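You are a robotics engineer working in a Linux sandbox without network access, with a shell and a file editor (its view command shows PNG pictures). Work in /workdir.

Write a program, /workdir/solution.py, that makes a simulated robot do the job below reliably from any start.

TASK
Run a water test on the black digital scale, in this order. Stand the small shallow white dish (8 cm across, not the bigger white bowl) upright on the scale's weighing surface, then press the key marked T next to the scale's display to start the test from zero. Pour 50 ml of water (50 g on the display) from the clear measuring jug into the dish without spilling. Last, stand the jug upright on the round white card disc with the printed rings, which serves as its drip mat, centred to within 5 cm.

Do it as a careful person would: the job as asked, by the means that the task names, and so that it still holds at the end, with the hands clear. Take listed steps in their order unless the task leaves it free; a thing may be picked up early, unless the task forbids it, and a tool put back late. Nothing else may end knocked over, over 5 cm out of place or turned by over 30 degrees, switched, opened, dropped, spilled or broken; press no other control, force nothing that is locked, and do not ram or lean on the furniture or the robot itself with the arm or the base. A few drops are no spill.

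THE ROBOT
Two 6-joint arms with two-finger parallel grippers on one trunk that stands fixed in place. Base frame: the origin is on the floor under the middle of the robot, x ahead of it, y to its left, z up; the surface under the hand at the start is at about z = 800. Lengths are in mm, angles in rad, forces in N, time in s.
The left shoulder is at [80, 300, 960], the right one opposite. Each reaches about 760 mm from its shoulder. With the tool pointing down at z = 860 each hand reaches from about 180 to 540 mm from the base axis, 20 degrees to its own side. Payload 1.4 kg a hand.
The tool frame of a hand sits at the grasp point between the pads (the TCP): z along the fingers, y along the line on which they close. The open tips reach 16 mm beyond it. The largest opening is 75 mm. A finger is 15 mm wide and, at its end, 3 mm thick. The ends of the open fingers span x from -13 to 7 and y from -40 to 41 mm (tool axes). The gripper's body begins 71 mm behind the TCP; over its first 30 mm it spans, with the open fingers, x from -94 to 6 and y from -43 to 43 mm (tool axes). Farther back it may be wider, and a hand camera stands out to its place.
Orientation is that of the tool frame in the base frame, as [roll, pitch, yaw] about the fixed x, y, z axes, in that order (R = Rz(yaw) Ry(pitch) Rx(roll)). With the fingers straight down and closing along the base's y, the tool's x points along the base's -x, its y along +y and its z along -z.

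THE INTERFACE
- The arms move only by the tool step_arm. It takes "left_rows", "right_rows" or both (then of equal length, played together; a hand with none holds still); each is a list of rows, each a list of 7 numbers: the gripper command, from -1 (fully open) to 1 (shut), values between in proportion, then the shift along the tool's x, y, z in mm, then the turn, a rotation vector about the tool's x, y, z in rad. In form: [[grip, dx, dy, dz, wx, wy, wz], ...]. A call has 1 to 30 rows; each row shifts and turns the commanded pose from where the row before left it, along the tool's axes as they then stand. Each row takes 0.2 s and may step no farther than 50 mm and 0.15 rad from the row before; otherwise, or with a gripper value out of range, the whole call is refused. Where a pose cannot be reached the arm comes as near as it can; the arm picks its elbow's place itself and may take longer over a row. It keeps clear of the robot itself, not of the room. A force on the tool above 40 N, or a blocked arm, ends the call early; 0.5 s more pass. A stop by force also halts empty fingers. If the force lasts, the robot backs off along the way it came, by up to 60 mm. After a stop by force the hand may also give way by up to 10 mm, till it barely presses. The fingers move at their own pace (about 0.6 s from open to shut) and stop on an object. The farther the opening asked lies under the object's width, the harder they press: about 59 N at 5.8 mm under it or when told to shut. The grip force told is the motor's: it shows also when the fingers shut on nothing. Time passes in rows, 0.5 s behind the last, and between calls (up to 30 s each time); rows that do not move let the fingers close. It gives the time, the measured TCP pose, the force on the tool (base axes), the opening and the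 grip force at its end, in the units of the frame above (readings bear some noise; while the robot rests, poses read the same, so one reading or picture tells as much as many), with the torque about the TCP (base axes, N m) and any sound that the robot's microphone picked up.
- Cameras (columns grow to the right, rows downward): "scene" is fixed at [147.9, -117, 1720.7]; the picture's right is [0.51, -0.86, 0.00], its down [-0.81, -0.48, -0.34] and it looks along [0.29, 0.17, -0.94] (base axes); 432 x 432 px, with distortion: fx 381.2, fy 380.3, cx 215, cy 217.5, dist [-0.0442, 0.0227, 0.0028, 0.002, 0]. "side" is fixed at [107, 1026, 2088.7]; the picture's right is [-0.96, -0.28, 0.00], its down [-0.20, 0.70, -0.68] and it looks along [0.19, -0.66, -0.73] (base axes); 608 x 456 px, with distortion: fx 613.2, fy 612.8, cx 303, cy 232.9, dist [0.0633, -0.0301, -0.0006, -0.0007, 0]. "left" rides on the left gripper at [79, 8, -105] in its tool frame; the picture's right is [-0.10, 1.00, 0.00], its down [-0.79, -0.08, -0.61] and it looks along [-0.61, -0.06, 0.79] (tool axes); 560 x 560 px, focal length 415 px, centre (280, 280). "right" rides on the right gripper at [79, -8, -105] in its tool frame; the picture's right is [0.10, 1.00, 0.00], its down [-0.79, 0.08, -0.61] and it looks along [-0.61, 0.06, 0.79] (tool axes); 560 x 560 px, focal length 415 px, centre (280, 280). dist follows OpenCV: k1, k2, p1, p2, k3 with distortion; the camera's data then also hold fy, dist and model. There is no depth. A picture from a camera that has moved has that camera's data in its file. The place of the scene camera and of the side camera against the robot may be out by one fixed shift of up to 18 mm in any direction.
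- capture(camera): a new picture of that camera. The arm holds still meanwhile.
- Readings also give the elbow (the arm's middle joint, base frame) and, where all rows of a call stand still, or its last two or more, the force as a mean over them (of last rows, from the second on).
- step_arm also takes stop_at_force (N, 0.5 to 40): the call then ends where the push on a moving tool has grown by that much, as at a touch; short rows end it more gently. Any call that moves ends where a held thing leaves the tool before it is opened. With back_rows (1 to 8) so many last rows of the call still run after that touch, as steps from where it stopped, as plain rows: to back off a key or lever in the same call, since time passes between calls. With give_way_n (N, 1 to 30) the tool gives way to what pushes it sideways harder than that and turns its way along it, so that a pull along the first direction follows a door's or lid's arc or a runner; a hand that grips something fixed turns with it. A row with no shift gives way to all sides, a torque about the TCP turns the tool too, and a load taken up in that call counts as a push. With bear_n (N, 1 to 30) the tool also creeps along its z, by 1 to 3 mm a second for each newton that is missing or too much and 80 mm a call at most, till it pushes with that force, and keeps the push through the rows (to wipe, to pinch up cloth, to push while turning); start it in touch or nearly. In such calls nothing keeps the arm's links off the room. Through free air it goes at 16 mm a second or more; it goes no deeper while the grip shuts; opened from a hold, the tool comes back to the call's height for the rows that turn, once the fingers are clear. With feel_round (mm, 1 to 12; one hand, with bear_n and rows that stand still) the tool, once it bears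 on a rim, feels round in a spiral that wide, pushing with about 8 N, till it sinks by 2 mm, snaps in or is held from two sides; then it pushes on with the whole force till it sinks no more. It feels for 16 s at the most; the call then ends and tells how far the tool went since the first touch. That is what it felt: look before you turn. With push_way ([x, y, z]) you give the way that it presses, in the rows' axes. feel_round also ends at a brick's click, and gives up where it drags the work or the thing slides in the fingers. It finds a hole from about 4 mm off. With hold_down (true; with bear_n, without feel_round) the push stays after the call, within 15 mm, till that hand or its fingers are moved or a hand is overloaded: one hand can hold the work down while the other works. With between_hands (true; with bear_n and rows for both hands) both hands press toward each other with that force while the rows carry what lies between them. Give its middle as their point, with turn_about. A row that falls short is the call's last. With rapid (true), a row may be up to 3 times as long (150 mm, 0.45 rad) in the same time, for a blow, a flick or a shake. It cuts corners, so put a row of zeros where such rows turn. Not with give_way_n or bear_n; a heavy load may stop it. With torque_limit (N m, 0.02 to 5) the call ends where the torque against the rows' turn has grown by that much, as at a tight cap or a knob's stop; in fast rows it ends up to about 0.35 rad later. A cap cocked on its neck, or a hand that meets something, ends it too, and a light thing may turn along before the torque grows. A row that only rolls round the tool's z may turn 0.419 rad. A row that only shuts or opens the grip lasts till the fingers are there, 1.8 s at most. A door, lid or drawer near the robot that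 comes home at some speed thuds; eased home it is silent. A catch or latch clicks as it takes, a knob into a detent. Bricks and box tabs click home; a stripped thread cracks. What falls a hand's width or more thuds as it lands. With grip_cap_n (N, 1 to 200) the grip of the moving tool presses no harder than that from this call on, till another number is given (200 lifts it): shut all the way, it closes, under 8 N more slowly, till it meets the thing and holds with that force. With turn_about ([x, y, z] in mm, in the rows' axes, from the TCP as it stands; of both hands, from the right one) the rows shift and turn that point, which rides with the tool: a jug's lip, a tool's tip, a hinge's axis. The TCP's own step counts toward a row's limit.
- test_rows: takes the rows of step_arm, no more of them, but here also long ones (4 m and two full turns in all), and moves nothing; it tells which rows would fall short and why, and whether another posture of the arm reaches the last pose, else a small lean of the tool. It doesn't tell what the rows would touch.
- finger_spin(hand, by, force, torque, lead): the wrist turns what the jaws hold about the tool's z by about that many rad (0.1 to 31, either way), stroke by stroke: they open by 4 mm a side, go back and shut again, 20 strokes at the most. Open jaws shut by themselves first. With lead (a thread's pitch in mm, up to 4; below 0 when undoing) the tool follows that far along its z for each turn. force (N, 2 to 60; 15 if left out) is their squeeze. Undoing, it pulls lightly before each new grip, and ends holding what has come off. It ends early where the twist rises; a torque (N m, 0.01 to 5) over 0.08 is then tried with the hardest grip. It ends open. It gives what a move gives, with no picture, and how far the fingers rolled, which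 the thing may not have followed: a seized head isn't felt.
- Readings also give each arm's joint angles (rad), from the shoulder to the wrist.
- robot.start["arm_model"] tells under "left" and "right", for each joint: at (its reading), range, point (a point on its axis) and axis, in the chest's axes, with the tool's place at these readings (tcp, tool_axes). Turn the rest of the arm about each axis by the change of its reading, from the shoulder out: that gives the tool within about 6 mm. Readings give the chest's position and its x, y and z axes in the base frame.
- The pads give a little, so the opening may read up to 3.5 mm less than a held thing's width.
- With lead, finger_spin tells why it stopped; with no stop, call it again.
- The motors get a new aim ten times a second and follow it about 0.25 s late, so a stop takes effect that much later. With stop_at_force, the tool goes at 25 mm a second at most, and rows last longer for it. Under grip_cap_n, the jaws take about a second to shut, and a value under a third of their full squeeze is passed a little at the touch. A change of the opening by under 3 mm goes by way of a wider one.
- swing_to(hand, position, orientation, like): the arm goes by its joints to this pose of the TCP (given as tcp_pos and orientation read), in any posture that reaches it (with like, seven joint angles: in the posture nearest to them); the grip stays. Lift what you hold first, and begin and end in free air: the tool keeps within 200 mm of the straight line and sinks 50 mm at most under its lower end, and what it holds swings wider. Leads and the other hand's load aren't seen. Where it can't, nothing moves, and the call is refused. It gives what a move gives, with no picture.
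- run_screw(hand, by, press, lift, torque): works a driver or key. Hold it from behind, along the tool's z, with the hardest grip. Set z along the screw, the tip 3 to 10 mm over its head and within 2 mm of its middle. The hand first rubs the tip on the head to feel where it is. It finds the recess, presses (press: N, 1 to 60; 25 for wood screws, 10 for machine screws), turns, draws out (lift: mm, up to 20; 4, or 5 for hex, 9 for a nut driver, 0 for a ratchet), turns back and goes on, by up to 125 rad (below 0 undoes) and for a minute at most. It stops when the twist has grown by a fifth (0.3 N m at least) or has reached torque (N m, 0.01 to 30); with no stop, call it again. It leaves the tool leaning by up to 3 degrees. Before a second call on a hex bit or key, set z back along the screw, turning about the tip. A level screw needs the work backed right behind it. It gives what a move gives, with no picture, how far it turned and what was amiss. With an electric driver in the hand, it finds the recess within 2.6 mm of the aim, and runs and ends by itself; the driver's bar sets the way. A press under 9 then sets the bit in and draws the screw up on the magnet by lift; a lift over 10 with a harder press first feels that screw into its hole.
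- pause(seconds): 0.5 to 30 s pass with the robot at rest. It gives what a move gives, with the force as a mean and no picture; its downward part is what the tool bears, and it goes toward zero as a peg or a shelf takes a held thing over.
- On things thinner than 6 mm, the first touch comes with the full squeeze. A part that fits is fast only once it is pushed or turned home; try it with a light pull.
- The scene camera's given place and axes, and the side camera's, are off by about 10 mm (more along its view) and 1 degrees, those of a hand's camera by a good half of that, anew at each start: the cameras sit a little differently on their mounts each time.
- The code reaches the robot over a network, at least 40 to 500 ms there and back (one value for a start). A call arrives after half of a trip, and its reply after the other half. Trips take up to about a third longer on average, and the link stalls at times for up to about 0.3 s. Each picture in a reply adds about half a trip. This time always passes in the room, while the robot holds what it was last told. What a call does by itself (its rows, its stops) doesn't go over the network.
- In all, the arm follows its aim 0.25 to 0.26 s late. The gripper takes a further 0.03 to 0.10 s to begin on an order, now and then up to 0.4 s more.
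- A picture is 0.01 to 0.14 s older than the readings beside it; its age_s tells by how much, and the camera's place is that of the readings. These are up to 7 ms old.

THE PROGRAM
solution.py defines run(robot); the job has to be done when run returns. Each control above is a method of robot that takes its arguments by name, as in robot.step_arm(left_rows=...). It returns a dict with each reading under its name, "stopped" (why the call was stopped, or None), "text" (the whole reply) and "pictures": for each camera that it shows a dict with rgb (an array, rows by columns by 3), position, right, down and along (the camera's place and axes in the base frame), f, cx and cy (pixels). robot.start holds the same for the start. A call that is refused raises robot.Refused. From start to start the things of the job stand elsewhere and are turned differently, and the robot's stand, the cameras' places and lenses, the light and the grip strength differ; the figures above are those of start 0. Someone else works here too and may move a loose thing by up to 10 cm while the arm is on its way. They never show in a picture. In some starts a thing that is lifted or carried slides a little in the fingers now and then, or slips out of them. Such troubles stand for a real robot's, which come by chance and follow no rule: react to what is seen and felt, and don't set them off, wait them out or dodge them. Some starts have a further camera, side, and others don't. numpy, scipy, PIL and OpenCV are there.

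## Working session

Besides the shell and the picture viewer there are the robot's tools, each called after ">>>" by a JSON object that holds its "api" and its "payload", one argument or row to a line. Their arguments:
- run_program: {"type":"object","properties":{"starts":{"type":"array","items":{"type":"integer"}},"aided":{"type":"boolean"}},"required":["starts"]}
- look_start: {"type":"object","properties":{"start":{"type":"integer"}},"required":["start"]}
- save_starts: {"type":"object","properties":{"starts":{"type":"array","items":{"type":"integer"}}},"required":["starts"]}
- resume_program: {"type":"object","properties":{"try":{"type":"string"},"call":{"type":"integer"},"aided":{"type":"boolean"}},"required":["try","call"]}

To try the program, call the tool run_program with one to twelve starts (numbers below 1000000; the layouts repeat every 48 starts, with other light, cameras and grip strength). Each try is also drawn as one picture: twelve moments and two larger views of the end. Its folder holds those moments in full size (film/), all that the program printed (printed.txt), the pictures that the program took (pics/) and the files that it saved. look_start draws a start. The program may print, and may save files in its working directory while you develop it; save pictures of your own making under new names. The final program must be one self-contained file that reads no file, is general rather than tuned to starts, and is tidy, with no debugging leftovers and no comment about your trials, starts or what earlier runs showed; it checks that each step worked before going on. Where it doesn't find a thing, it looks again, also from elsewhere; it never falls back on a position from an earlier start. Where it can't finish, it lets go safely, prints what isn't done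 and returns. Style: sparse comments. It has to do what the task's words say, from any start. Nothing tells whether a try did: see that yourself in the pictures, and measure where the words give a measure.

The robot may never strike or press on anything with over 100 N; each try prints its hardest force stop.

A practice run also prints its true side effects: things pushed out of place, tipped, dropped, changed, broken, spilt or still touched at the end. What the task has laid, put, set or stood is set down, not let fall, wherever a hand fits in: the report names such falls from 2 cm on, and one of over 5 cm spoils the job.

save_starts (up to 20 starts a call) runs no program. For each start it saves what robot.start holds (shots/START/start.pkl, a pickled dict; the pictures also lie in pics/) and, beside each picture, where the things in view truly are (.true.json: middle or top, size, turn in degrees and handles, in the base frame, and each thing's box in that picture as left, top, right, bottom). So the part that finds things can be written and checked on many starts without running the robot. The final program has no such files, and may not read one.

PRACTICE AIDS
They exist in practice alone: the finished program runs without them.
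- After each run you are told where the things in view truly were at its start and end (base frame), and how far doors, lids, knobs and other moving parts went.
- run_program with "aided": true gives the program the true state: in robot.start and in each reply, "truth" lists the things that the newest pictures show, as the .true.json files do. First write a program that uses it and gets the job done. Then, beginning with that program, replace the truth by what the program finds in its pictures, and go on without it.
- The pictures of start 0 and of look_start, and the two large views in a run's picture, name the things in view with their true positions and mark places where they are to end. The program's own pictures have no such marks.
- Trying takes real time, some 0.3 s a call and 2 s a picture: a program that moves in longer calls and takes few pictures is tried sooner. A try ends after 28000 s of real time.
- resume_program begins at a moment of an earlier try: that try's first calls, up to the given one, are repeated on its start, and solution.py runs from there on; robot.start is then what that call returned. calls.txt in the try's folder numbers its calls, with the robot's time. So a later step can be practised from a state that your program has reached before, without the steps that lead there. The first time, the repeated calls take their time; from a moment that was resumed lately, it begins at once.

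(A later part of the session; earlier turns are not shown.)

View /tmp/m.png

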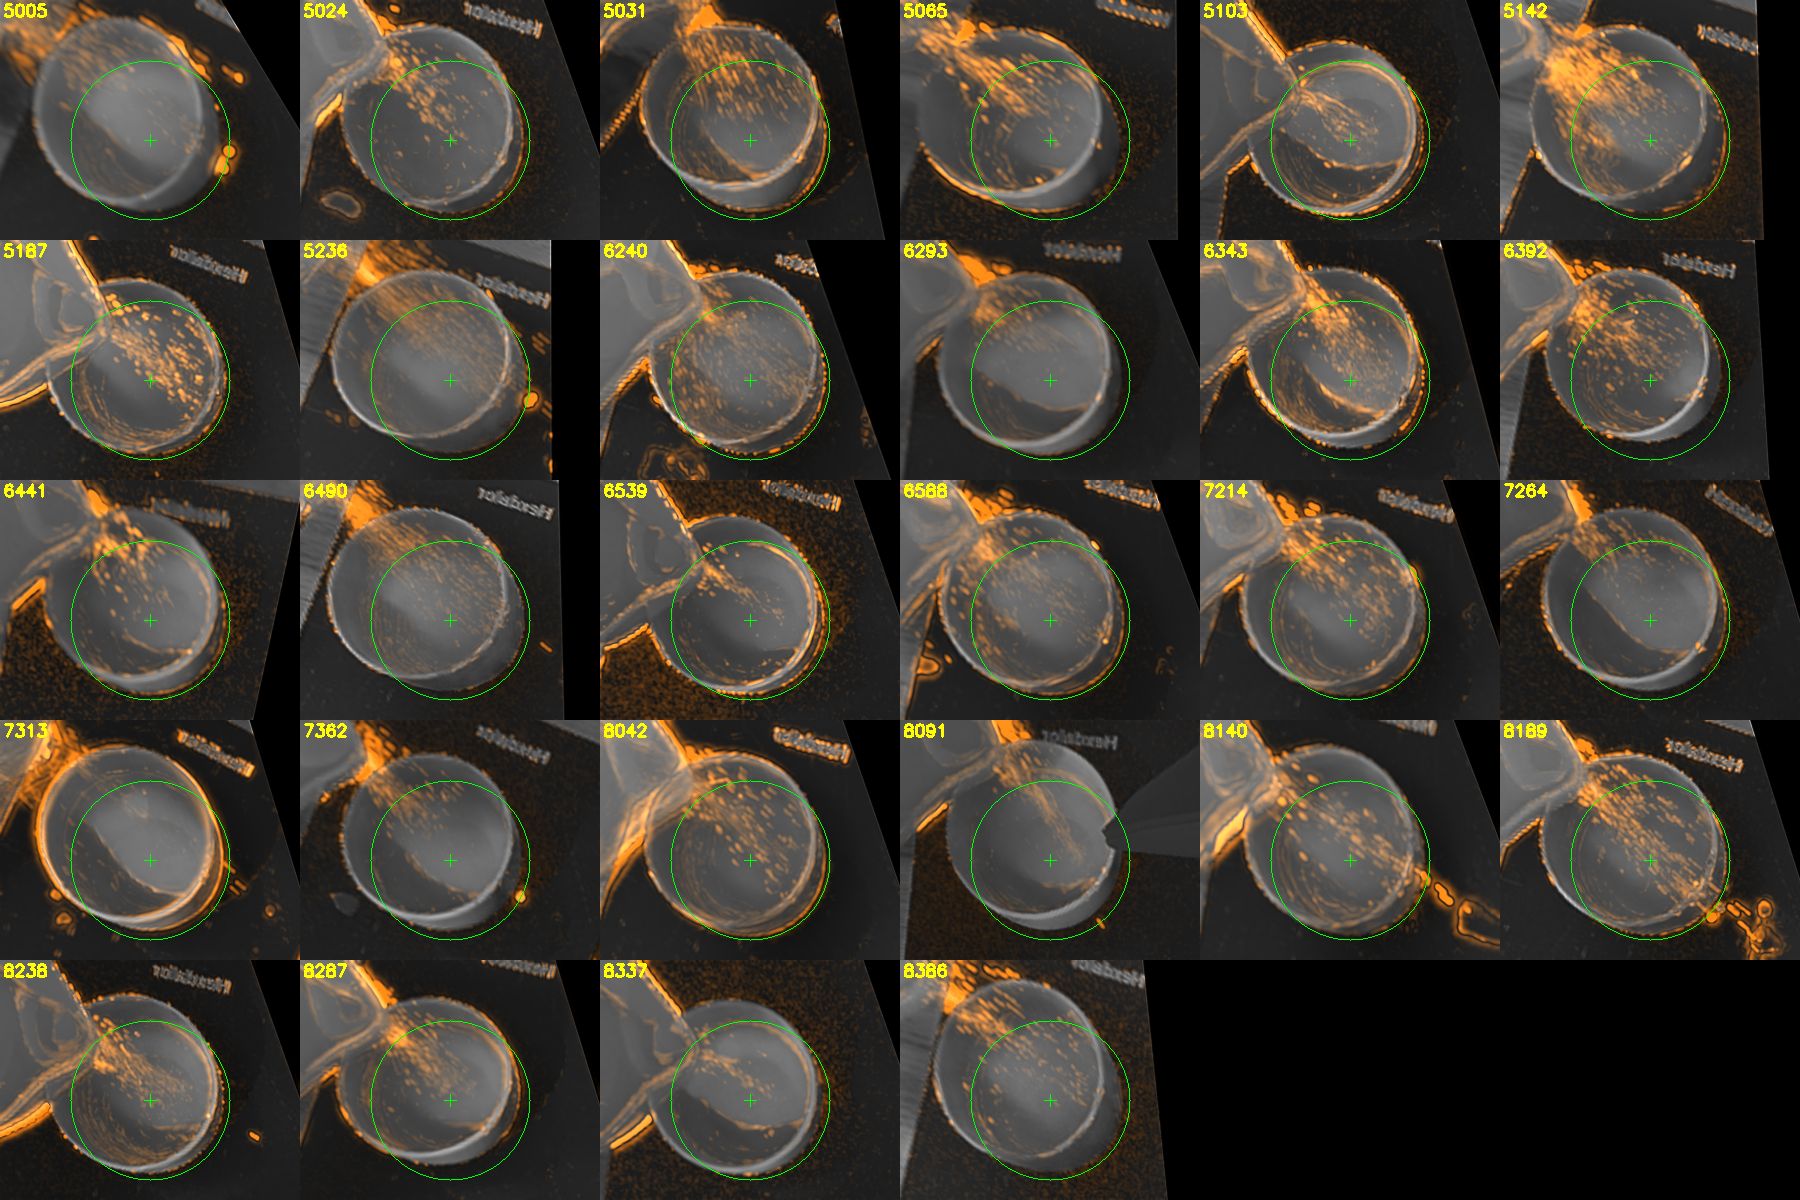

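```bash
cd /workdir && cat dev/wrap.py; ls runs | tr '\n' ' ' | cut -c1-2500; echo; cat runs/061_start902/printed.txt | tail -40 | cut -c1-220
```

```text
"development wrapper: logs what the program sees against the truth"
import sys,pickle,time,os,traceback,numpy as np,sol,sv
from sol import *
np.set_printoptions(suppress=True,precision=1,linewidth=200)
NAMES={'dish':'dip dish','disc':'braiding disc','jug':'measuring jug','scale':'kitchen scale pan'}
class S: pass
s=S()
def log(*a): print(f'{s.clock:6.1f} #{s.n}','  '*len(s.stack),*a,file=s.f,flush=True)
class Proxy:
    def __init__(p,r): p.r=r;p.start=r.start;p.Refused=r.Refused;p.take(r.start)
    def take(p,r):
        for t in r.get('truth') or []:
            o=s.T.get(t['name'])
            if o and 'centre' in t and t['name'] in NAMES.values() and s.job and not any(a.held and NAMES[a.held.name]==t['name'] for a in s.job.arms.values()) and norm(np.subtract(t['centre'],o['centre']))>2.5: log('MOVED',t['name'],o['centre'],o['yaw'],'->',t['centre'],t['yaw'],t['tilt'])
            if o and 'centre' in t and t['name'] not in NAMES.values() and t['name'] in('gift box','spray bottle','sponge','bead bowl','copper wire reel','steel bench block','rubber stamp','kitchen scale','tweezers','silver bangle') and norm(np.subtract(t['centre'],o['centre']))>1.5: log('KNOCK',t['name'],o['centre'],'->',t['centre'])
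            s.T[t['name']]=t
        s.clock=r.get('clock',s.clock)
    def __getattr__(p,n):
        def f(**k):
            r=getattr(p.r,n)(**k);s.n+=1;p.take(r)
            for a in s.job.arms.values() if s.job else ():
                if n=='step_arm' and a.hand+'_rows' in k and a.held is s.job.jug and a.grip[2,2]>-.5 and a.lifted:
                    import blk;blk.S=SHOULDER[a.hand];a.reply=r;f=blk.feat(a.sent,a.reading(),r[a.hand+'_force']);s.lags.append((round(f['lag']),round(f['m']),s.n))
            if r['stopped']: log('STOPPED',r['stopped'])
            for l in r['text'].split('\n'):
                if any(w in l for w in('reach','heard','short')): log('TEXT',l[:160])
            return r
        return f
def true(t):
    if NAMES[t.name] in s.T: return sv.truepose(s.T,t.name)
def e(t,P):
    T=s.T.get(NAMES.get(t.name))
    if not T: return f'{origin(P)} {heading(P[:3,0]):.0f}'
    if t.name=='scale': return f'err {sv.err(P,true(t))}'
    c=apply(P,{'jug':(14.7,0,72.5),'dish':(0,0,15),'disc':(0,0,1)}[t.name])
    return f"err {c-T['centre']} tilt {np.degrees(np.arccos(min(P[2,2],1))):.0f}/{T['tilt']}"+(f" yaw {wrap(heading(P[:3,0])-T['yaw']):.0f}" if t.name=='jug' else '')
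def hook(cls,name,after=None,quiet=False):
    f=getattr(cls,name)
    def g(self,*a,**k):
        if not quiet: log(name,*[getattr(x,'name',None) or getattr(x,'hand','') for x in a])
        if name in('dose','pour','stand_jug','tare','place_dish'): snapshot()
        if name==STOP_AT: s.job.right.follow=s.job.left.follow=lambda *a,**k:None;raise SystemExit
        s.stack.append(name)
        try: r=f(self,*a,**k)
        except Failure as x:
            if not getattr(x,'seen',0): x.seen=1;log('FAIL',x)
            raise
        finally: s.stack.pop()
        try:
            if after: after(self,r,*a)
        except Exception as x: log('LOGERR',name,repr(x))
        return r
    setattr(cls,name,g)
def state(tag,arm):
    t=arm.held
    log(tag,'off',origin(arm.pose)-origin(arm.aim),np.degrees(rotvec(arm.pose@inv(arm.aim))),'gap',arm.gap,f'lag {norm(origin(arm.sent)-origin(arm.reading())):.0f}',*(('held',e(t,arm.pose@inv(arm.grip)),s.T.get(NAMES[t.name],{}).get('foot_top_z','')) if t else ()))
def matched(tag):
    def f(t,r,*a):
        if 'search' not in s.stack and 'weigh' not in s.stack: log(tag,t.name,f'{r[1]:.2f}',e(t,r[0]))
    return f
def looked(arm,v,*a):
    s.views.append(dict(n=s.n,hand=arm.hand,camera=v.camera,joints=v.joints,gap=arm.gap,stack=list(s.stack),T=dict(s.T),tool=arm.pose,grip=arm.grip,poses={t.name:t.pose for t in s.job.things},right=s.job.right.pose,rgrip=s.job.right.grip))
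def snapshot():
    import copy
    j=s.job;keep=[(o,o.robot) for o in (j,j.left,j.right)];views=[(a,a.view) for a in j.arms.values()]
    for o,_ in keep: o.robot=None
    for a,v in views: a.view=copy.copy(v or j.left.view);a.view.slopes={};a.view.rgb=None
    pickle.dump(j,open(f'snap{s.n}.pkl','wb'))
    for o,r in keep: o.robot=r
    for a,v in views: a.view=v
def restore(robot,path):
    begin();j=s.job=pickle.load(open(path,'rb'));p=Proxy(robot);j.robot=j.left.robot=j.right.robot=p
    return j
def begin(): s.f=open('log.txt','w');s.clock=0;s.n=0;s.stack=[];s.T={};s.job=None;s.views=[];s.lags=[]
def end():
    import resource;log('END','lag',sorted(s.lags)[-2:],'m',sorted(s.lags,key=lambda l:l[1])[-2:],'rss',resource.getrusage(0).ru_maxrss//1000);pickle.dump(s.views,open('views.pkl','wb'))
STOP_AT=None
class Done(BaseException): pass
def install():
    for n in('prepare','place_dish','tare','pour','stand_jug','take_jug','shift_jug','locate','watch','dose','survey','set_down','review'): hook(Job,n)
    hook(Job,'grasp',lambda j,r,arm,*a:state('grasped',arm))
    hook(Job,'carry',lambda j,r,arm,*a:state('carried',arm),True)
    hook(Job,'measure_grip',lambda j,r,arm,*a:state('measured',arm),True)
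    _rel=Job.release
    def rel(j,arm):
        t=arm.held;_rel(j,arm);log('released',e(t,t.pose))
    Job.release=rel
    hook(Job,'confirm',None,True)
    hook(Arm,'settle',lambda arm,*a:state('settled',arm),True)
    hook(Arm,'set_opening',lambda arm,r,*a:state(f'opening {a[0]}',arm),True)
    hook(Arm,'look',looked,True)
    hook(Disc,'glimpse',lambda t,r,*a:log('glimpse',f'{r[1]:.2f}',e(t,r[0])),True)
    for n in('search','refine','fit'): hook(Thing,n,matched(n),True)
    hook(Calibration,'fit',lambda c,r:(log('cal',len(c.links),c.values),pickle.dump(c.values,open('cal.pkl','wb'))),True)
    def weighed(j,r,*_):
        a=j.pourer;log('g',r,*((f'aim {np.degrees(np.arccos((a.aim@inv(a.grip))[2,2])):.2f} at {np.degrees(np.arccos(min(1,(a.pose@inv(a.grip))[2,2]))):.2f}',e(a.held,a.pose@inv(a.grip))) if a.held else ()))
    hook(Job,'weigh',weighed,True)
    init=Job.__init__
    def init2(j,r): init(j,r);s.job=j
    Job.__init__=init2
install()
def upright(P,z): return shift(*origin(P)[:2],z)@turn(Z,facing(P))
_carry=Job.carry
def carry(j,arm,goal,land=False):
    t=arm.held;key=t.name+('-land' if land else '')+('-rim' if t is j.jug and arm.grip[2,2]<-.5 else '')
    if key in s.drops:
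        gap=s.drops.pop(key);start=upright(arm.aim@inv(arm.grip),TABLE+24);end=upright(j.waypoint(t,goal),TABLE+24)
        p=between(start,end,.5)
        if gap is not None:
            e=end.copy();e[:2,3]=j.scale.pose[:2,3];ps=straight([start,end,e],2);p=shift(z=6)@ps[np.argmax(j.scale.outline(apply(inv(j.scale.pose),origin(ps)))<gap)]
        _carry(j,arm,p);arm.held=None;arm.set_opening(t.opening,3);arm.weight=0;arm.line(shift(z=25)@arm.aim@shift(z=-50));arm.set_opening(0,5);arm.held=t
        raise Failure('EMULATED drop '+key)
    return _carry(j,arm,goal,land)
Job.carry=carry
def drops(robot):
    import json;from common import truth
    D=json.load(open('/workdir/dev/drops.json'));T={t['name']:t for t in robot.start.get('truth') or []}
    for k,v in D.items():
        U=truth(int(k));N=[n for n in('dip dish','measuring jug','braiding disc') if n in T and n in U]
        if N and all(norm(np.subtract(T[n]['centre'],U[n]['centre']))<2 for n in N): return v
    return {}
def run(robot):
    s.drops=drops(robot)
    begin()
    try: sol.run(Proxy(robot))
    except SystemExit: pass
    except BaseException: log('CRASH',traceback.format_exc());print('CRASH')
    finally: end()
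004_start0 005_start0 005_start3 006_start0 007_start0 008_start0 009_start0 010_start0 011_start0 012_start0 013_start0 014_start0 015_start50 015_start53 015_start55 015_start57 015_start60 015_start61 015_start67 015_start71 015_start75 015_start87 015_start92 015_start94 016_start0 016_start3 017_start0 017_start3 018_start9 019_start9 020_start9 021_start9 022_start1 022_start2 022_start4 023_start1 023_start4 023_start5 024_start13 024_start23 024_start27 024_start33 024_start39 024_start40 025_start13 026_start13 027_start13 028_start13 029_start13 030_start13 031_start13 032_start13 033_start13 034_start13 035_start13 036_start13 037_start39 038_start102 038_start106 039_start13 039_start15 039_start23 040_start19 040_start22 040_start39 040_start7 041_start18 041_start22 041_start39 041_start46 042_start18 042_start22 042_start39 042_start46 043_start22 044_start10 044_start11 044_start6 044_start8 045_start10 045_start16 045_start44 045_start6 046_start18 046_start39 046_start46 046_start6 047_start147 047_start151 047_start161 047_start191 048_start191 049_start109 049_start111 049_start191 049_start81 050_start206 050_start212 050_start261 050_start312 051_start361 051_start410 051_start460 051_start509 052_start16 053_start16 054_start0 055_start558 055_start607 055_start656 055_start706 056_start755 056_start804 056_start853 056_start902 061_start804 061_start902 062_start4121 062_start4122 062_start4123 062_start4125 063_start509 064_start509 065_start902 066_start902 067_start902 068_start902 069_start5005 069_start5024 069_start5031 069_start5065 070_start5103 070_start5142 070_start5187 070_start5236 071_start5281 071_start5330 071_start5399 071_start5446 072_start6240 072_start6293 072_start6343 072_start6392 073_start6441 073_start6490 073_start6539 073_start6588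 074_start902 075_start7214 075_start7264 075_start7313 075_start7362 076_start7411 076_start7460 076_start7509 076_start7560 077_start8042 077_start8091 077_start8140 077_start8189 078_start8238 078_start8287 078_start8337 078_start8386 

the dish is not where it was
the display shows 51 g
done
```

```bash
cd /workdir && for d in runs/0{42,44,45,46,47,49,50,51,55,56,61}_*; do [ -f $d/log.txt ] || continue; awk -v d=$d '/ dose/{if(!f){f=1; print d, "BEFORE", m}} /measured/{if(!f) {m=$0; sub(/.*held/,"",m)}} f&&/ g [1-4][0-9] aim/{if(!p){p=1; s=$0; sub(/.* g /,"",s); print "      ",s}}' $d/log.txt; done | cut -c1-150; grep -n "dose" -B14 -A6 runs/061_start902/log.txt | cut -c1-170
```

```text
runs/044_start11 BEFORE  err [ 0.4 -3.4 -3.6] tilt 39/41 yaw -0 [818.0, 1041.0]
       11 aim 52.00 at 52.83 err [ 0.1 -3.2 -4.2] tilt 53/54 yaw -0
runs/044_start8 BEFORE  err [ 1.1  0.5 -2.8] tilt 40/41 yaw 0 [819.0, 1043.0]
       10 aim 53.00 at 53.61 err [ 1.5  1.1 -3.3] tilt 54/55 yaw 0
runs/045_start10 BEFORE  err [-1.1  0.9 -3.6] tilt 41/42 yaw 2 [819.0, 1044.0]
       13 aim 53.58 at 54.19 err [-0.8  0.8 -4.5] tilt 54/54 yaw 3
runs/045_start16 BEFORE  err [-0.6  1.2 -2. ] tilt 39/40 yaw 2 [815.0, 1039.0]
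       14 aim 53.58 at 53.51 err [ 3.5 -6.   3.4] tilt 54/54 yaw 2
runs/045_start44 BEFORE  err [ 1.  -1.9 -3.8] tilt 39/40 yaw -0 [820.0, 1044.0]
       11 aim 53.00 at 53.97 err [ 1.2  0.1 -4.1] tilt 54/55 yaw -0
runs/045_start6 BEFORE  err [-2.5  2.8 -0.8] tilt 43/43 yaw 0 [803.0, 1042.0]
       11 aim 56.00 at 55.88 err [-2.6  4.3 -1.2] tilt 56/55 yaw -0
runs/046_start18 BEFORE  err [ 4.4 -2.9 -7.1] tilt 41/42 yaw 0 [820.0, 1047.0]
       10 aim 53.00 at 53.66 err [ 3.9 -2.5 -7. ] tilt 54/54 yaw -0
runs/046_start39 BEFORE  err [-0.1  1.6 -2.7] tilt 40/41 yaw 1 [817.0, 1044.0]
       13 aim 52.72 at 53.59 err [ 1.3  1.3 -4.1] tilt 54/55 yaw 1
runs/046_start46 BEFORE  err [-1.5 -1.7 -2.4] tilt 39/40 yaw -1 [818.0, 1042.0]
       11 aim 53.00 at 54.19 err [-0.3 -1.4 -2.1] tilt 54/55 yaw -1
runs/046_start6 BEFORE  err [-3.4 -0.4 -2.9] tilt 39/40 yaw 1 [817.0, 1043.0]
       10 aim 53.00 at 53.40 err [-2.5  0.  -3.1] tilt 53/54 yaw 1
runs/047_start147 BEFORE  err [-2.7 -0.2 -2. ] tilt 39/40 yaw 0 [817.0, 1040.0]
       12 aim 53.53 at 53.87 err [-2.6  0.8 -2.3] tilt 54/55 yaw 1
runs/047_start151 BEFORE  err [ 0.4  0.9 -2.1] tilt 40/41 yaw -0 [818.0, 1042.0]
       12 aim 53.00 at 53.53 err [ 0.6  1.9 -2.6] tilt 54/55 yaw -1
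runs/047_start161 BEFORE  err [-0.4 -0.7 -3.8] tilt 39/41 yaw -1 [819.0, 1042.0]
       11 aim 52.00 at 52.45 err [-0.1  0.7 -3.2] tilt 52/54 yaw -0
runs/047_start191 BEFORE  err [-2.1 -0.5 -1.3] tilt 39/40 yaw -1 [818.0, 1042.0]
       12 aim 52.53 at 53.09 err [-2.   0.8 -1.1] tilt 53/54 yaw -1
runs/049_start109 BEFORE  err [-0.9 -0.8 -2.3] tilt 39/40 yaw -0 [821.0, 1045.0]
       10 aim 52.81 at 53.14 err [ 0.7 -1.3 -2.6] tilt 53/55 yaw -1
runs/049_start111 BEFORE  err [-1.4 -0.1  0.2] tilt 40/41 yaw -1 [816.0, 1040.0]
       15 aim 54.01 at 54.49 err [-0.3  1.4 -0.3] tilt 54/55 yaw 0
runs/049_start191 BEFORE  err [-2.8 -2.1 -1.2] tilt 41/42 yaw -1 [815.0, 1043.0]
       10 aim 53.00 at 53.61 err [-2.  -0.4 -1. ] tilt 54/54 yaw -1
runs/049_start81 BEFORE  err [-1.1 -1.6 -2.4] tilt 40/41 yaw -1 [818.0, 1043.0]
       11 aim 53.00 at 53.15 err [ 0.  -0.5 -2.6] tilt 53/54 yaw -2
runs/050_start206 BEFORE  err [ 0.3  0.6 -2.9] tilt 39/41 yaw -0 [821.0, 1045.0]
       10 aim 52.00 at 52.21 err [ 1.1  2.2 -3. ] tilt 52/54 yaw -0
runs/050_start212 BEFORE  err [ 0.6 -2.  -0.9] tilt 40/41 yaw 0 [820.0, 1043.0]
       10 aim 54.00 at 53.39 err [ 1.  -0.3 -0.7] tilt 53/54 yaw -0
runs/050_start261 BEFORE  err [-1.9 -2.9 -1.5] tilt 39/41 yaw -1 [813.0, 1036.0]
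       10 aim 52.00 at 53.00 err [-1.2 -0.6 -0.4] tilt 53/54 yaw -1
runs/050_start312 BEFORE  err [-0.9 -1.3 -0.3] tilt 39/40 yaw -2 [816.0, 1039.0]
       10 aim 53.00 at 53.42 err [ 0.6  0.4 -0.6] tilt 53/54 yaw -2
runs/051_start361 BEFORE  err [-0.4 -1.3  2.5] tilt 39/40 yaw -3 [814.0, 1038.0]
       13 aim 54.55 at 54.67 err [-0.8  0.7  1.7] tilt 55/55 yaw -4
runs/051_start410 BEFORE  err [-1.6 -0.3 -2.8] tilt 39/41 yaw -1 [820.0, 1044.0]
       13 aim 52.86 at 53.00 err [-1.7 -0.4 -3.1] tilt 53/55 yaw -1
runs/051_start460 BEFORE  err [ 1.1 -1.7 -0.4] tilt 39/41 yaw -1 [815.0, 1039.0]
       11 aim 52.00 at 52.81 err [ 2.5 -0.6 -0.8] tilt 53/54 yaw -1
runs/051_start509 BEFORE  err [-2.5  1.2 -1.3] tilt 38/39 yaw -0 [819.0, 1041.0]
       10 aim 53.00 at 53.81 err [-1.3  2.  -1.8] tilt 54/54 yaw 0
runs/061_start804 BEFORE  err [-1.6  0.1 -3. ] tilt 40/41 yaw -1 [820.0, 1044.0]
       12 aim 53.00 at 53.67 err [-0.9  1.9 -3.6] tilt 54/55 yaw 0
runs/061_start902 BEFORE  err [-1.2 -1.6 -0.5] tilt 40/41 yaw -2 [818.0, 1041.0]
       11 aim 53.59 at 53.98 err [-0.7 -0.2 -0.9] tilt 54/54 yaw -2
82- 246.2 #152        settled off [ 0.2  0.2 -0.5] [0.1 0.1 0.1] gap 36.0 lag 4
83- 248.4 #153        opening 0 off [ 0.9  0.1 -0.5] [ 0.6  1.  -0.7] gap 9.6 lag 3 held err [0.3 2.3 0.6] tilt 1/0 yaw -1 [800.0, 946.0]
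84- 253.1 #154      grasped off [ 0.9  0.1 -0.5] [ 0.6  1.  -0.7] gap 9.6 lag 3 held err [0.3 2.3 0.6] tilt 1/0 yaw -1 [800.0, 946.0]
85- 253.1 #154    watch left 
86- 258.6 #157      search scale 0.84 err [-1.4 -0.5  0.2]
87- 258.6 #157    search dish 0.73 err [-1.5 -1.4  0. ] tilt 0/0
88- 265.8 #158    carried off [-0.6 -0.6  0.5] [-0.2  0.2  0.1] gap 9.6 lag 42 held err [-1.   4.1 -3.4] tilt 33/36 yaw -1 [831.0, 1051.0]
89- 265.8 #159    search dish 0.73 err [-1.2 -1.1  0. ] tilt 0/0
90- 265.8 #159      fit jug 0.44 err [-0.7 -1.4 -1.2] tilt 34/36 yaw -1
91- 265.8 #159    measured off [-0.6 -0.6  0.5] [-0.2  0.2  0.1] gap 9.6 lag 42 held err [-0.7 -1.4 -1.2] tilt 34/36 yaw -1 [831.0, 1051.0]
92- 268.5 #161    settled off [-0.6 -1.   0.4] [-0.1 -0.1 -0.3] gap 9.6 lag 41 held err [-0.8 -0.9 -0.2] tilt 39/41 yaw -1 [818.0, 1041.0]
93- 268.5 #162      fit jug 0.46 err [-1.2 -1.6 -0.5] tilt 40/41 yaw -2
94- 268.5 #162    measured off [-0.6 -1.   0.4] [-0.1 -0.1 -0.3] gap 9.6 lag 41 held err [-1.2 -1.6 -0.5] tilt 40/41 yaw -2 [818.0, 1041.0]
95- 268.5 #163    g 0 aim 40.34 at 40.36 err [-1.2 -1.6 -0.5] tilt 40/41 yaw -2
96: 268.5 #163    dose 
97- 270.8 #166      g 0 aim 41.00 at 41.17 err [-0.9 -1.1 -0.8] tilt 41/42 yaw -2
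98- 271.7 #168      g 0 aim 42.00 at 42.08 err [-0.1 -1.2 -1.7] tilt 42/43 yaw -1
99- 272.5 #170      g 0 aim 43.00 at 43.37 err [-0.6 -0.8 -1.2] tilt 43/44 yaw -2
100- 273.4 #172      g 0 aim 44.00 at 44.38 err [-0.4 -1.  -0.9] tilt 44/45 yaw -2
101- 274.3 #174      g 0 aim 45.00 at 45.19 err [-0.3 -1.1 -1.5] tilt 45/46 yaw -1
102- 275.2 #176      g 0 aim 46.00 at 46.52 err [-0.  -1.2 -1.6] tilt 47/47 yaw -1
```

>>> {"api": "run_program", "payload": {
  "starts": [8435,8484,8533,8582]
}}

```text
start 8435: the program ran to its end; ended at 412 s after 302 calls; force stops 0; side effects: none; picture: runs/079_start8435/film.png
truly, at the start (base frame, mm): dip dish middle [438.0, 282.0, 815.0], turned 161.0 degrees; kitchen scale pan top [658.0, 40.0, 818.0], turned -90.0 degrees; kitchen scale tare button middle [554.0, -15.0, 819.0], slid to -0.0 (shut 0.0, open 2.0); measuring jug middle [477.0, -268.0, 872.0], turned 117.0 degrees; braiding disc middle [588.0, -258.0, 801.0], turned 107.0 degrees; spray bottle middle [405.0, 525.0, 935.0], turned -180.0 degrees; gift box lid middle [645.0, 255.0, 824.0], turned -86.0 degrees; gift box middle [645.0, 255.0, 815.0], turned -86.0 degrees; sponge middle [515.0, 525.0, 816.0]; spray bottle trigger middle [442.0, 525.0, 1025.0], turned to -0.0 degrees (shut 0.0, open 20.0); silver bangle middle [645.0, 430.0, 804.0], turned -90.0 degrees; resin pendant middle [713.0, 373.0, 803.0], turned -30.0 degrees; copper wire reel middle [740.0, 285.0, 810.0], turned -90.0 degrees; silver ring middle [715.0, 430.0, 803.0], turned -90.0 degrees; kitchen scale middle [640.0, 40.0, 809.0], turned -90.0 degrees; steel bench block middle [645.0, -570.0, 810.0], turned -85.0 degrees
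truly, at the end (base frame, mm): dip dish middle [656.0, 41.0, 833.0], turned 101.0 degrees; kitchen scale pan top [658.0, 40.0, 818.0], turned -90.0 degrees; kitchen scale tare button middle [554.0, -15.0, 819.0], slid to -0.0 (shut 0.0, open 2.0); measuring jug middle [588.0, -269.0, 874.0], turned -115.0 degrees; braiding disc middle [588.0, -258.0, 801.0], turned 107.0 degrees; spray bottle trigger middle [442.0, 525.0, 1025.0], turned to -0.0 degrees (shut 0.0, open 20.0); spray bottle middle [405.0, 525.0, 935.0], turned -180.0 degrees
truly, parts that move: kitchen scale tare button slides from 0 (shut) to 2 (open) mm: -0 at the start, -0 to 1.3 on the way, -0 at the end; spray bottle trigger turns from 0 (shut) to 20 (open) degrees: -0 at the start, -0 to -0 on the way, -0 at the end; eye pin bag zip turns from 0 (shut) to 80 (open) degrees: -0 at the start, -0 to -0 on the way, -0 at the end; tweezer leg turns from 0 (shut) to 8 (open) degrees: -0 at the start, -0 to -0 on the way, -0 at the end; amber bracelet first link turns from 0 (shut) to 100 (open) degrees: -0 at the start, -0 to -0 on the way, -0 at the end; amber bracelet second link turns from 0 (shut) to 100 (open) degrees: -0 at the start, -0 to -0 on the way, -0 at the end; dark bracelet last link turns from 0 (shut) to 100 (open) degrees: -0 at the start, -0 to -0 on the way, -0 at the end; green bag zip turns from 0 (shut) to 80 (open) degrees: -0 at the start, -0 to -0 on the way, -0 at the end
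the dish is no longer where it was put
the right arm was stopped: stopped in row 30 (right hand): the held thing left the tool; the commanded pose is now the measured one
the display shows 50 g
done

start 8484: the program ran to its end; ended at 280 s after 209 calls; force stops 0; side effects: none; picture: runs/079_start8484/film.png
truly, at the start (base frame, mm): dip dish middle [455.0, 292.0, 815.0], turned 63.0 degrees; kitchen scale pan top [608.0, 40.0, 818.0], turned -90.0 degrees; kitchen scale tare button middle [504.0, -15.0, 819.0], slid to -0.0 (shut 0.0, open 2.0); measuring jug middle [472.0, -183.0, 872.0], turned -93.0 degrees; braiding disc middle [658.0, -218.0, 801.0], turned -27.0 degrees; gift box lid middle [595.0, 255.0, 824.0], turned -86.0 degrees; gift box middle [595.0, 255.0, 815.0], turned -86.0 degrees; spray bottle middle [355.0, 525.0, 935.0], turned -180.0 degrees; sponge middle [465.0, 525.0, 816.0]; spray bottle trigger middle [392.0, 525.0, 1025.0], turned to -0.0 degrees (shut 0.0, open 20.0); resin pendant middle [663.0, 373.0, 803.0], turned -30.0 degrees; copper wire reel middle [690.0, 285.0, 810.0], turned -90.0 degrees; kitchen scale middle [590.0, 40.0, 809.0], turned -90.0 degrees; steel bench block middle [595.0, -570.0, 810.0], turned -85.0 degrees; polishing cloth middle [679.0, 632.0, 810.0], its own corners [[585.0, 678.0, 811.0], [628.0, 547.0, 803.0], [733.0, 518.0, 808.0], [768.0, 701.0, 804.0]], 62% lying open; chasing hammer middle [323.0, -797.0, 812.0], turned 88.0 degrees
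truly, at the end (base frame, mm): dip dish middle [606.0, 38.0, 833.0], turned 34.0 degrees; kitchen scale pan top [608.0, 40.0, 818.0], turned -90.0 degrees; kitchen scale tare button middle [504.0, -15.0, 819.0], slid to -0.0 (shut 0.0, open 2.0); measuring jug middle [650.0, -226.0, 874.0], turned -110.0 degrees; braiding disc middle [658.0, -218.0, 801.0], turned -27.0 degrees; spray bottle trigger middle [392.0, 525.0, 1025.0], turned to -0.0 degrees (shut 0.0, open 20.0); spray bottle middle [355.0, 525.0, 935.0], turned -180.0 degrees; sponge middle [465.0, 525.0, 816.0]
truly, parts that move: kitchen scale tare button slides from 0 (shut) to 2 (open) mm: -0 at the start, -0 to 2 on the way, -0 at the end; spray bottle trigger turns from 0 (shut) to 20 (open) degrees: -0 at the start, -0 to -0 on the way, -0 at the end; tweezer leg turns from 0 (shut) to 8 (open) degrees: -0 at the start, -0 to -0 on the way, -0 at the end; curing lamp key slides from 0 (shut) to 2 (open) mm: -0 at the start, -0 to -0 on the way, -0 at the end; dark bracelet last link turns from 0 (shut) to 100 (open) degrees: -0 at the start, -0 to -0 on the way, -0 at the end; eye pin bag zip turns from 0 (shut) to 80 (open) degrees: -0 at the start, -0 to -0 on the way, -0 at the end; earring hook turns from 0 (shut) to 80 (open) degrees: 0 at the start, 0 to 0 on the way, 0 at the end; green bag zip turns from 0 (shut) to 80 (open) degrees: -0 at the start, -0 to -0 on the way, -0 at the end
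the display shows 48 g
done

start 8533: the program ran to its end; ended at 411 s after 259 calls; force stops 1, the hardest at 40 N; side effects: none; picture: runs/079_start8533/film.png
truly, at the start (base frame, mm): dip dish middle [405.0, 198.0, 815.0], turned 74.0 degrees; kitchen scale pan top [658.0, 90.0, 818.0], turned -90.0 degrees; kitchen scale tare button middle [554.0, 35.0, 819.0], slid to -0.0 (shut 0.0, open 2.0); measuring jug middle [574.0, -266.0, 872.0], turned 118.0 degrees; braiding disc middle [629.0, -62.0, 801.0], turned -11.0 degrees; gift box lid middle [645.0, 305.0, 824.0], turned -86.0 degrees; gift box middle [645.0, 305.0, 815.0], turned -86.0 degrees; spray bottle middle [405.0, 575.0, 935.0], turned -180.0 degrees; sponge middle [515.0, 575.0, 816.0]; spray bottle trigger middle [442.0, 575.0, 1025.0], turned to -0.0 degrees (shut 0.0, open 20.0); silver bangle middle [645.0, 480.0, 804.0], turned -90.0 degrees; kitchen scale middle [640.0, 90.0, 809.0], turned -90.0 degrees; steel bench block middle [645.0, -520.0, 810.0], turned -85.0 degrees; resin pendant middle [713.0, 423.0, 803.0], turned -30.0 degrees; copper wire reel middle [740.0, 335.0, 810.0], turned -90.0 degrees; silver ring middle [715.0, 480.0, 803.0], turned -90.0 degrees
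truly, at the end (base frame, mm): dip dish middle [634.0, 84.0, 833.0], turned 54.0 degrees; kitchen scale pan top [658.0, 90.0, 818.0], turned -90.0 degrees; kitchen scale tare button middle [554.0, 35.0, 819.0], slid to -0.0 (shut 0.0, open 2.0); measuring jug middle [626.0, -71.0, 874.0], turned -106.0 degrees; braiding disc middle [629.0, -62.0, 801.0], turned -11.0 degrees; spray bottle trigger middle [442.0, 575.0, 1025.0], turned to -0.0 degrees (shut 0.0, open 20.0); spray bottle middle [405.0, 575.0, 935.0], turned -180.0 degrees
truly, parts that move: kitchen scale tare button slides from 0 (shut) to 2 (open) mm: -0 at the start, -0 to 1.9 on the way, -0 at the end; spray bottle trigger turns from 0 (shut) to 20 (open) degrees: -0 at the start, -0 to -0 on the way, -0 at the end; tweezer leg turns from 0 (shut) to 8 (open) degrees: -0 at the start, -0 to -0 on the way, -0 at the end; head pin bag zip turns from 0 (shut) to 80 (open) degrees: -0 at the start, -0 to -0 on the way, -0 at the end; amber bracelet first link turns from 0 (shut) to 100 (open) degrees: -0 at the start, -0 to -0 on the way, -0 at the end; eye pin bag zip turns from 0 (shut) to 80 (open) degrees: -0 at the start, -0 to -0 on the way, -0 at the end; dark bracelet last link turns from 0 (shut) to 100 (open) degrees: -0 at the start, -0 to -0 on the way, -0 at the end; green bag zip turns from 0 (shut) to 80 (open) degrees: -0 at the start, -0 to -0 on the way, -0 at the end
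the left arm was stopped: stopped in row 2 (left hand): the force on the tool passed its limit at 40 N (the readings are from after the stop); the commanded pose is now the measured one
the display shows 50 g
done

start 8582: the program ran to its end; ended at 350 s after 233 calls; force stops 0; side effects: none; picture: runs/079_start8582/film.png
truly, at the start (base frame, mm): dip dish middle [527.0, 301.0, 815.0], turned 173.0 degrees; kitchen scale pan top [658.0, 90.0, 818.0], turned -90.0 degrees; kitchen scale tare button middle [554.0, 35.0, 819.0], slid to -0.0 (shut 0.0, open 2.0); measuring jug middle [521.0, -178.0, 872.0], turned 56.0 degrees; braiding disc middle [723.0, -172.0, 801.0], turned 89.0 degrees; spray bottle middle [405.0, 575.0, 935.0], turned -180.0 degrees; spray bottle trigger middle [442.0, 575.0, 1025.0], turned to -0.0 degrees (shut 0.0, open 20.0); sponge middle [515.0, 575.0, 816.0]; steel bench block middle [645.0, -520.0, 810.0], turned -85.0 degrees; silver bangle middle [645.0, 480.0, 804.0], turned -90.0 degrees; gift box lid middle [645.0, 305.0, 824.0], turned -86.0 degrees
truly, at the end (base frame, mm): dip dish middle [638.0, 81.0, 833.0], turned 135.0 degrees; kitchen scale pan top [658.0, 90.0, 818.0], turned -90.0 degrees; kitchen scale tare button middle [554.0, 35.0, 819.0], slid to -0.0 (shut 0.0, open 2.0); measuring jug middle [715.0, -179.0, 874.0], turned -108.0 degrees; braiding disc middle [723.0, -172.0, 801.0], turned 89.0 degrees; spray bottle trigger middle [442.0, 575.0, 1025.0], turned to -0.0 degrees (shut 0.0, open 20.0); spray bottle middle [405.0, 575.0, 935.0], turned -180.0 degrees
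truly, parts that move: kitchen scale tare button slides from 0 (shut) to 2 (open) mm: -0 at the start, -0 to 0.2 on the way, -0 at the end; spray bottle trigger turns from 0 (shut) to 20 (open) degrees: -0 at the start, -0 to -0 on the way, -0 at the end; tweezer leg turns from 0 (shut) to 8 (open) degrees: -0 at the start, -0 to -0 on the way, -0 at the end; head pin bag zip turns from 0 (shut) to 80 (open) degrees: -0 at the start, -0 to -0 on the way, -0 at the end; amber bracelet first link turns from 0 (shut) to 100 (open) degrees: -0 at the start, -0 to -0 on the way, -0 at the end; amber bracelet second link turns from 0 (shut) to 100 (open) degrees: -0 at the start, -0 to -0 on the way, -0 at the end; eye pin bag zip turns from 0 (shut) to 80 (open) degrees: -0 at the start, -0 to -0 on the way, -0 at the end; dark bracelet last link turns from 0 (shut) to 100 (open) degrees: -0 at the start, -0 to -0 on the way, -0 at the end
the display shows 49 g
done
```

>>> {"api": "run_program", "payload": {
  "starts": [8632,8681,8730,8779]
}}

```text
start 8632: the program ran to its end; ended at 370 s after 238 calls; force stops 0; side effects: none; picture: runs/080_start8632/film.png
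truly, at the start (base frame, mm): dip dish middle [397.0, 88.0, 815.0], turned 64.0 degrees; kitchen scale pan top [608.0, 40.0, 818.0], turned -90.0 degrees; kitchen scale tare button middle [504.0, -15.0, 819.0], slid to -0.0 (shut 0.0, open 2.0); measuring jug middle [372.0, -176.0, 872.0], turned 132.0 degrees; braiding disc middle [616.0, -232.0, 801.0], turned 97.0 degrees; gift box lid middle [595.0, 255.0, 824.0], turned -86.0 degrees; gift box middle [595.0, 255.0, 815.0], turned -86.0 degrees; eye pin middle [741.0, -198.0, 801.0], turned -88.0 degrees; eye pin middle [739.0, -194.0, 801.0], turned -90.0 degrees; eye pin middle [744.0, -209.0, 801.0], turned -90.0 degrees; eye pin middle [743.0, -204.0, 801.0], turned -87.0 degrees; bead bowl middle [745.0, -410.0, 826.0], turned -90.0 degrees; resin pendant middle [663.0, 373.0, 803.0], turned -30.0 degrees; eye pin bag middle [768.0, -208.0, 801.0], turned -90.0 degrees; steel bench block middle [595.0, -570.0, 810.0], turned -85.0 degrees; crimp bead packet middle [745.0, -146.0, 802.0], turned -90.0 degrees
truly, at the end (base frame, mm): dip dish middle [610.0, 38.0, 833.0], turned 68.0 degrees; kitchen scale pan top [608.0, 40.0, 818.0], turned -90.0 degrees; kitchen scale tare button middle [504.0, -15.0, 819.0], slid to -0.0 (shut 0.0, open 2.0); measuring jug middle [611.0, -240.0, 874.0], turned -111.0 degrees; braiding disc middle [616.0, -232.0, 801.0], turned 97.0 degrees
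truly, parts that move: kitchen scale tare button slides from 0 (shut) to 2 (open) mm: -0 at the start, -0 to 0.9 on the way, -0 at the end; eye pin bag zip turns from 0 (shut) to 80 (open) degrees: -0 at the start, -0 to -0 on the way, -0 at the end; tweezer leg turns from 0 (shut) to 8 (open) degrees: -0 at the start, -0 to -0 on the way, -0 at the end; curing lamp key slides from 0 (shut) to 2 (open) mm: -0 at the start, -0 to -0 on the way, -0 at the end; dark bracelet last link turns from 0 (shut) to 100 (open) degrees: -0 at the start, -0 to -0 on the way, -0 at the end; earring hook turns from 0 (shut) to 80 (open) degrees: 0 at the start, 0 to 0 on the way, 0 at the end; amber bracelet second link turns from 0 (shut) to 100 (open) degrees: -0 at the start, -0 to -0 on the way, -0 at the end; amber bracelet first link turns from 0 (shut) to 100 (open) degrees: -0 at the start, -0 to -0 on the way, -0 at the end
the display shows 50 g
done

start 8681: the program ran to its end; ended at 440 s after 242 calls; force stops 0; side effects: none; picture: runs/080_start8681/film.png
truly, at the start (base frame, mm): dip dish middle [385.0, 265.0, 815.0], turned 160.0 degrees; kitchen scale pan top [608.0, 90.0, 818.0], turned -90.0 degrees; kitchen scale tare button middle [504.0, 35.0, 819.0], slid to -0.0 (shut 0.0, open 2.0); measuring jug middle [500.0, -152.0, 872.0], turned 88.0 degrees; braiding disc middle [640.0, -197.0, 801.0], turned -175.0 degrees; gift box lid middle [595.0, 305.0, 824.0], turned -86.0 degrees; gift box middle [595.0, 305.0, 815.0], turned -86.0 degrees; silver bangle middle [595.0, 480.0, 804.0], turned -90.0 degrees; spray bottle middle [355.0, 575.0, 935.0], turned -180.0 degrees; kitchen scale middle [590.0, 90.0, 809.0], turned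 -90.0 degrees; sponge middle [465.0, 575.0, 816.0]; steel bench block middle [595.0, -520.0, 810.0], turned -85.0 degrees; resin pendant middle [663.0, 423.0, 803.0], turned -30.0 degrees; copper wire reel middle [690.0, 335.0, 810.0], turned -90.0 degrees; spray bottle trigger middle [392.0, 575.0, 1025.0], turned to -0.0 degrees (shut 0.0, open 20.0); silver ring middle [665.0, 480.0, 803.0], turned -90.0 degrees
truly, at the end (base frame, mm): dip dish middle [607.0, 91.0, 833.0], turned 144.0 degrees; kitchen scale pan top [608.0, 90.0, 818.0], turned -90.0 degrees; kitchen scale tare button middle [504.0, 35.0, 819.0], slid to -0.0 (shut 0.0, open 2.0); measuring jug middle [634.0, -208.0, 874.0], turned -108.0 degrees; braiding disc middle [640.0, -197.0, 801.0], turned -175.0 degrees; spray bottle trigger middle [392.0, 575.0, 1025.0], turned to -0.0 degrees (shut 0.0, open 20.0); spray bottle middle [355.0, 575.0, 935.0], turned -180.0 degrees
truly, parts that move: kitchen scale tare button slides from 0 (shut) to 2 (open) mm: -0 at the start, -0 to 0.8 on the way, -0 at the end; spray bottle trigger turns from 0 (shut) to 20 (open) degrees: -0 at the start, -0 to -0 on the way, -0 at the end; tweezer leg turns from 0 (shut) to 8 (open) degrees: -0 at the start, -0 to -0 on the way, -0 at the end; eye pin bag zip turns from 0 (shut) to 80 (open) degrees: -0 at the start, -0 to -0 on the way, -0 at the end; dark bracelet last link turns from 0 (shut) to 100 (open) degrees: -0 at the start, -0 to -0 on the way, -0 at the end; amber bracelet first link turns from 0 (shut) to 100 (open) degrees: -0 at the start, -0 to -0 on the way, -0 at the end; amber bracelet second link turns from 0 (shut) to 100 (open) degrees: -0 at the start, -0 to -0 on the way, -0 at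 the end; head pin bag zip turns from 0 (shut) to 80 (open) degrees: -0 at the start, -0 to -0 on the way, -0 at the end
the display shows 50 g
done

start 8730: the program ran to its end; ended at 377 s after 272 calls; force stops 0; side effects: none; picture: runs/080_start8730/film.png
truly, at the start (base frame, mm): dip dish middle [364.0, 234.0, 815.0], turned -68.0 degrees; kitchen scale pan top [608.0, 140.0, 818.0], turned -90.0 degrees; kitchen scale tare button middle [504.0, 85.0, 819.0], slid to -0.0 (shut 0.0, open 2.0); measuring jug middle [487.0, -167.0, 872.0], turned 78.0 degrees; braiding disc middle [589.0, -197.0, 801.0], turned 91.0 degrees; gift box lid middle [595.0, 355.0, 824.0], turned -86.0 degrees; gift box middle [595.0, 355.0, 815.0], turned -86.0 degrees; kitchen scale middle [590.0, 140.0, 809.0], turned -90.0 degrees; copper wire reel middle [690.0, 385.0, 810.0], turned -90.0 degrees; silver bangle middle [595.0, 530.0, 804.0], turned -90.0 degrees; resin pendant middle [663.0, 473.0, 803.0], turned -30.0 degrees; spray bottle middle [355.0, 625.0, 935.0], turned -180.0 degrees; sponge middle [465.0, 625.0, 816.0]; steel bench block middle [595.0, -470.0, 810.0], turned -85.0 degrees; chasing hammer middle [323.0, -697.0, 812.0], turned 88.0 degrees; spray bottle trigger middle [392.0, 625.0, 1025.0], turned to -0.0 degrees (shut 0.0, open 20.0)
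truly, at the end (base frame, mm): dip dish middle [599.0, 127.0, 833.0], turned -77.0 degrees; kitchen scale pan top [608.0, 140.0, 818.0], turned -90.0 degrees; kitchen scale tare button middle [504.0, 85.0, 819.0], slid to -0.0 (shut 0.0, open 2.0); measuring jug middle [587.0, -202.0, 874.0], turned -107.0 degrees; braiding disc middle [589.0, -197.0, 801.0], turned 91.0 degrees; spray bottle trigger middle [392.0, 625.0, 1025.0], turned to -0.0 degrees (shut 0.0, open 20.0); spray bottle middle [355.0, 625.0, 935.0], turned -180.0 degrees
truly, parts that move: kitchen scale tare button slides from 0 (shut) to 2 (open) mm: -0 at the start, -0 to 1.2 on the way, -0 at the end; spray bottle trigger turns from 0 (shut) to 20 (open) degrees: -0 at the start, -0 to -0 on the way, -0 at the end; tweezer leg turns from 0 (shut) to 8 (open) degrees: -0 at the start, -0 to -0 on the way, -0 at the end; green bag zip turns from 0 (shut) to 80 (open) degrees: -0 at the start, -0 to -0 on the way, -0 at the end; eye pin bag zip turns from 0 (shut) to 80 (open) degrees: -0 at the start, -0 to -0 on the way, -0 at the end; amber bracelet first link turns from 0 (shut) to 100 (open) degrees: -0 at the start, -0 to -0 on the way, -0 at the end; amber bracelet second link turns from 0 (shut) to 100 (open) degrees: -0 at the start, -0 to -0 on the way, -0 at the end; earring hook turns from 0 (shut) to 80 (open) degrees: 0 at the start, 0 to 0 on the way, 0 at the end
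the right arm was stopped: stopped in row 13 (right hand): the held thing left the tool; the commanded pose is now the measured one
the display shows 50 g
done

start 8779: the program ran to its end; ended at 337 s after 212 calls; force stops 0; side effects: none; picture: runs/080_start8779/film.png
truly, at the start (base frame, mm): dip dish middle [495.0, 268.0, 815.0], turned -1.0 degrees; kitchen scale pan top [608.0, 90.0, 818.0], turned -90.0 degrees; kitchen scale tare button middle [504.0, 35.0, 819.0], slid to -0.0 (shut 0.0, open 2.0); measuring jug middle [357.0, -175.0, 872.0], turned -171.0 degrees; braiding disc middle [546.0, -165.0, 801.0], turned 142.0 degrees; gift box lid middle [595.0, 305.0, 824.0], turned -86.0 degrees; gift box middle [595.0, 305.0, 815.0], turned -86.0 degrees; spray bottle middle [355.0, 575.0, 935.0], turned -180.0 degrees; silver bangle middle [595.0, 480.0, 804.0], turned -90.0 degrees; sponge middle [465.0, 575.0, 816.0]; kitchen scale middle [590.0, 90.0, 809.0], turned -90.0 degrees; steel bench block middle [595.0, -520.0, 810.0], turned -85.0 degrees; resin pendant middle [663.0, 423.0, 803.0], turned -30.0 degrees; copper wire reel middle [690.0, 335.0, 810.0], turned -90.0 degrees; silver ring middle [665.0, 480.0, 803.0], turned -90.0 degrees; bead bowl middle [745.0, -360.0, 826.0], turned -90.0 degrees
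truly, at the end (base frame, mm): dip dish middle [607.0, 90.0, 833.0], turned -22.0 degrees; kitchen scale pan top [608.0, 90.0, 818.0], turned -90.0 degrees; kitchen scale tare button middle [504.0, 35.0, 819.0], slid to -0.0 (shut 0.0, open 2.0); measuring jug middle [541.0, -171.0, 874.0], turned -103.0 degrees; braiding disc middle [546.0, -165.0, 801.0], turned 142.0 degrees; spray bottle middle [355.0, 575.0, 935.0], turned -180.0 degrees
truly, parts that move: kitchen scale tare button slides from 0 (shut) to 2 (open) mm: -0 at the start, -0 to 2 on the way, -0 at the end; eye pin bag zip turns from 0 (shut) to 80 (open) degrees: -0 at the start, -0 to -0 on the way, -0 at the end; green bag zip turns from 0 (shut) to 80 (open) degrees: -0 at the start, -0 to -0 on the way, -0 at the end; tweezer leg turns from 0 (shut) to 8 (open) degrees: -0 at the start, -0 to -0 on the way, -0 at the end; dark bracelet last link turns from 0 (shut) to 100 (open) degrees: -0 at the start, -0 to -0 on the way, -0 at the end; earring hook turns from 0 (shut) to 80 (open) degrees: 0 at the start, 0 to 0 on the way, 0 at the end; amber bracelet second link turns from 0 (shut) to 100 (open) degrees: -0 at the start, -0 to -0 on the way, -0 at the end
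the display shows 49 g
done
```

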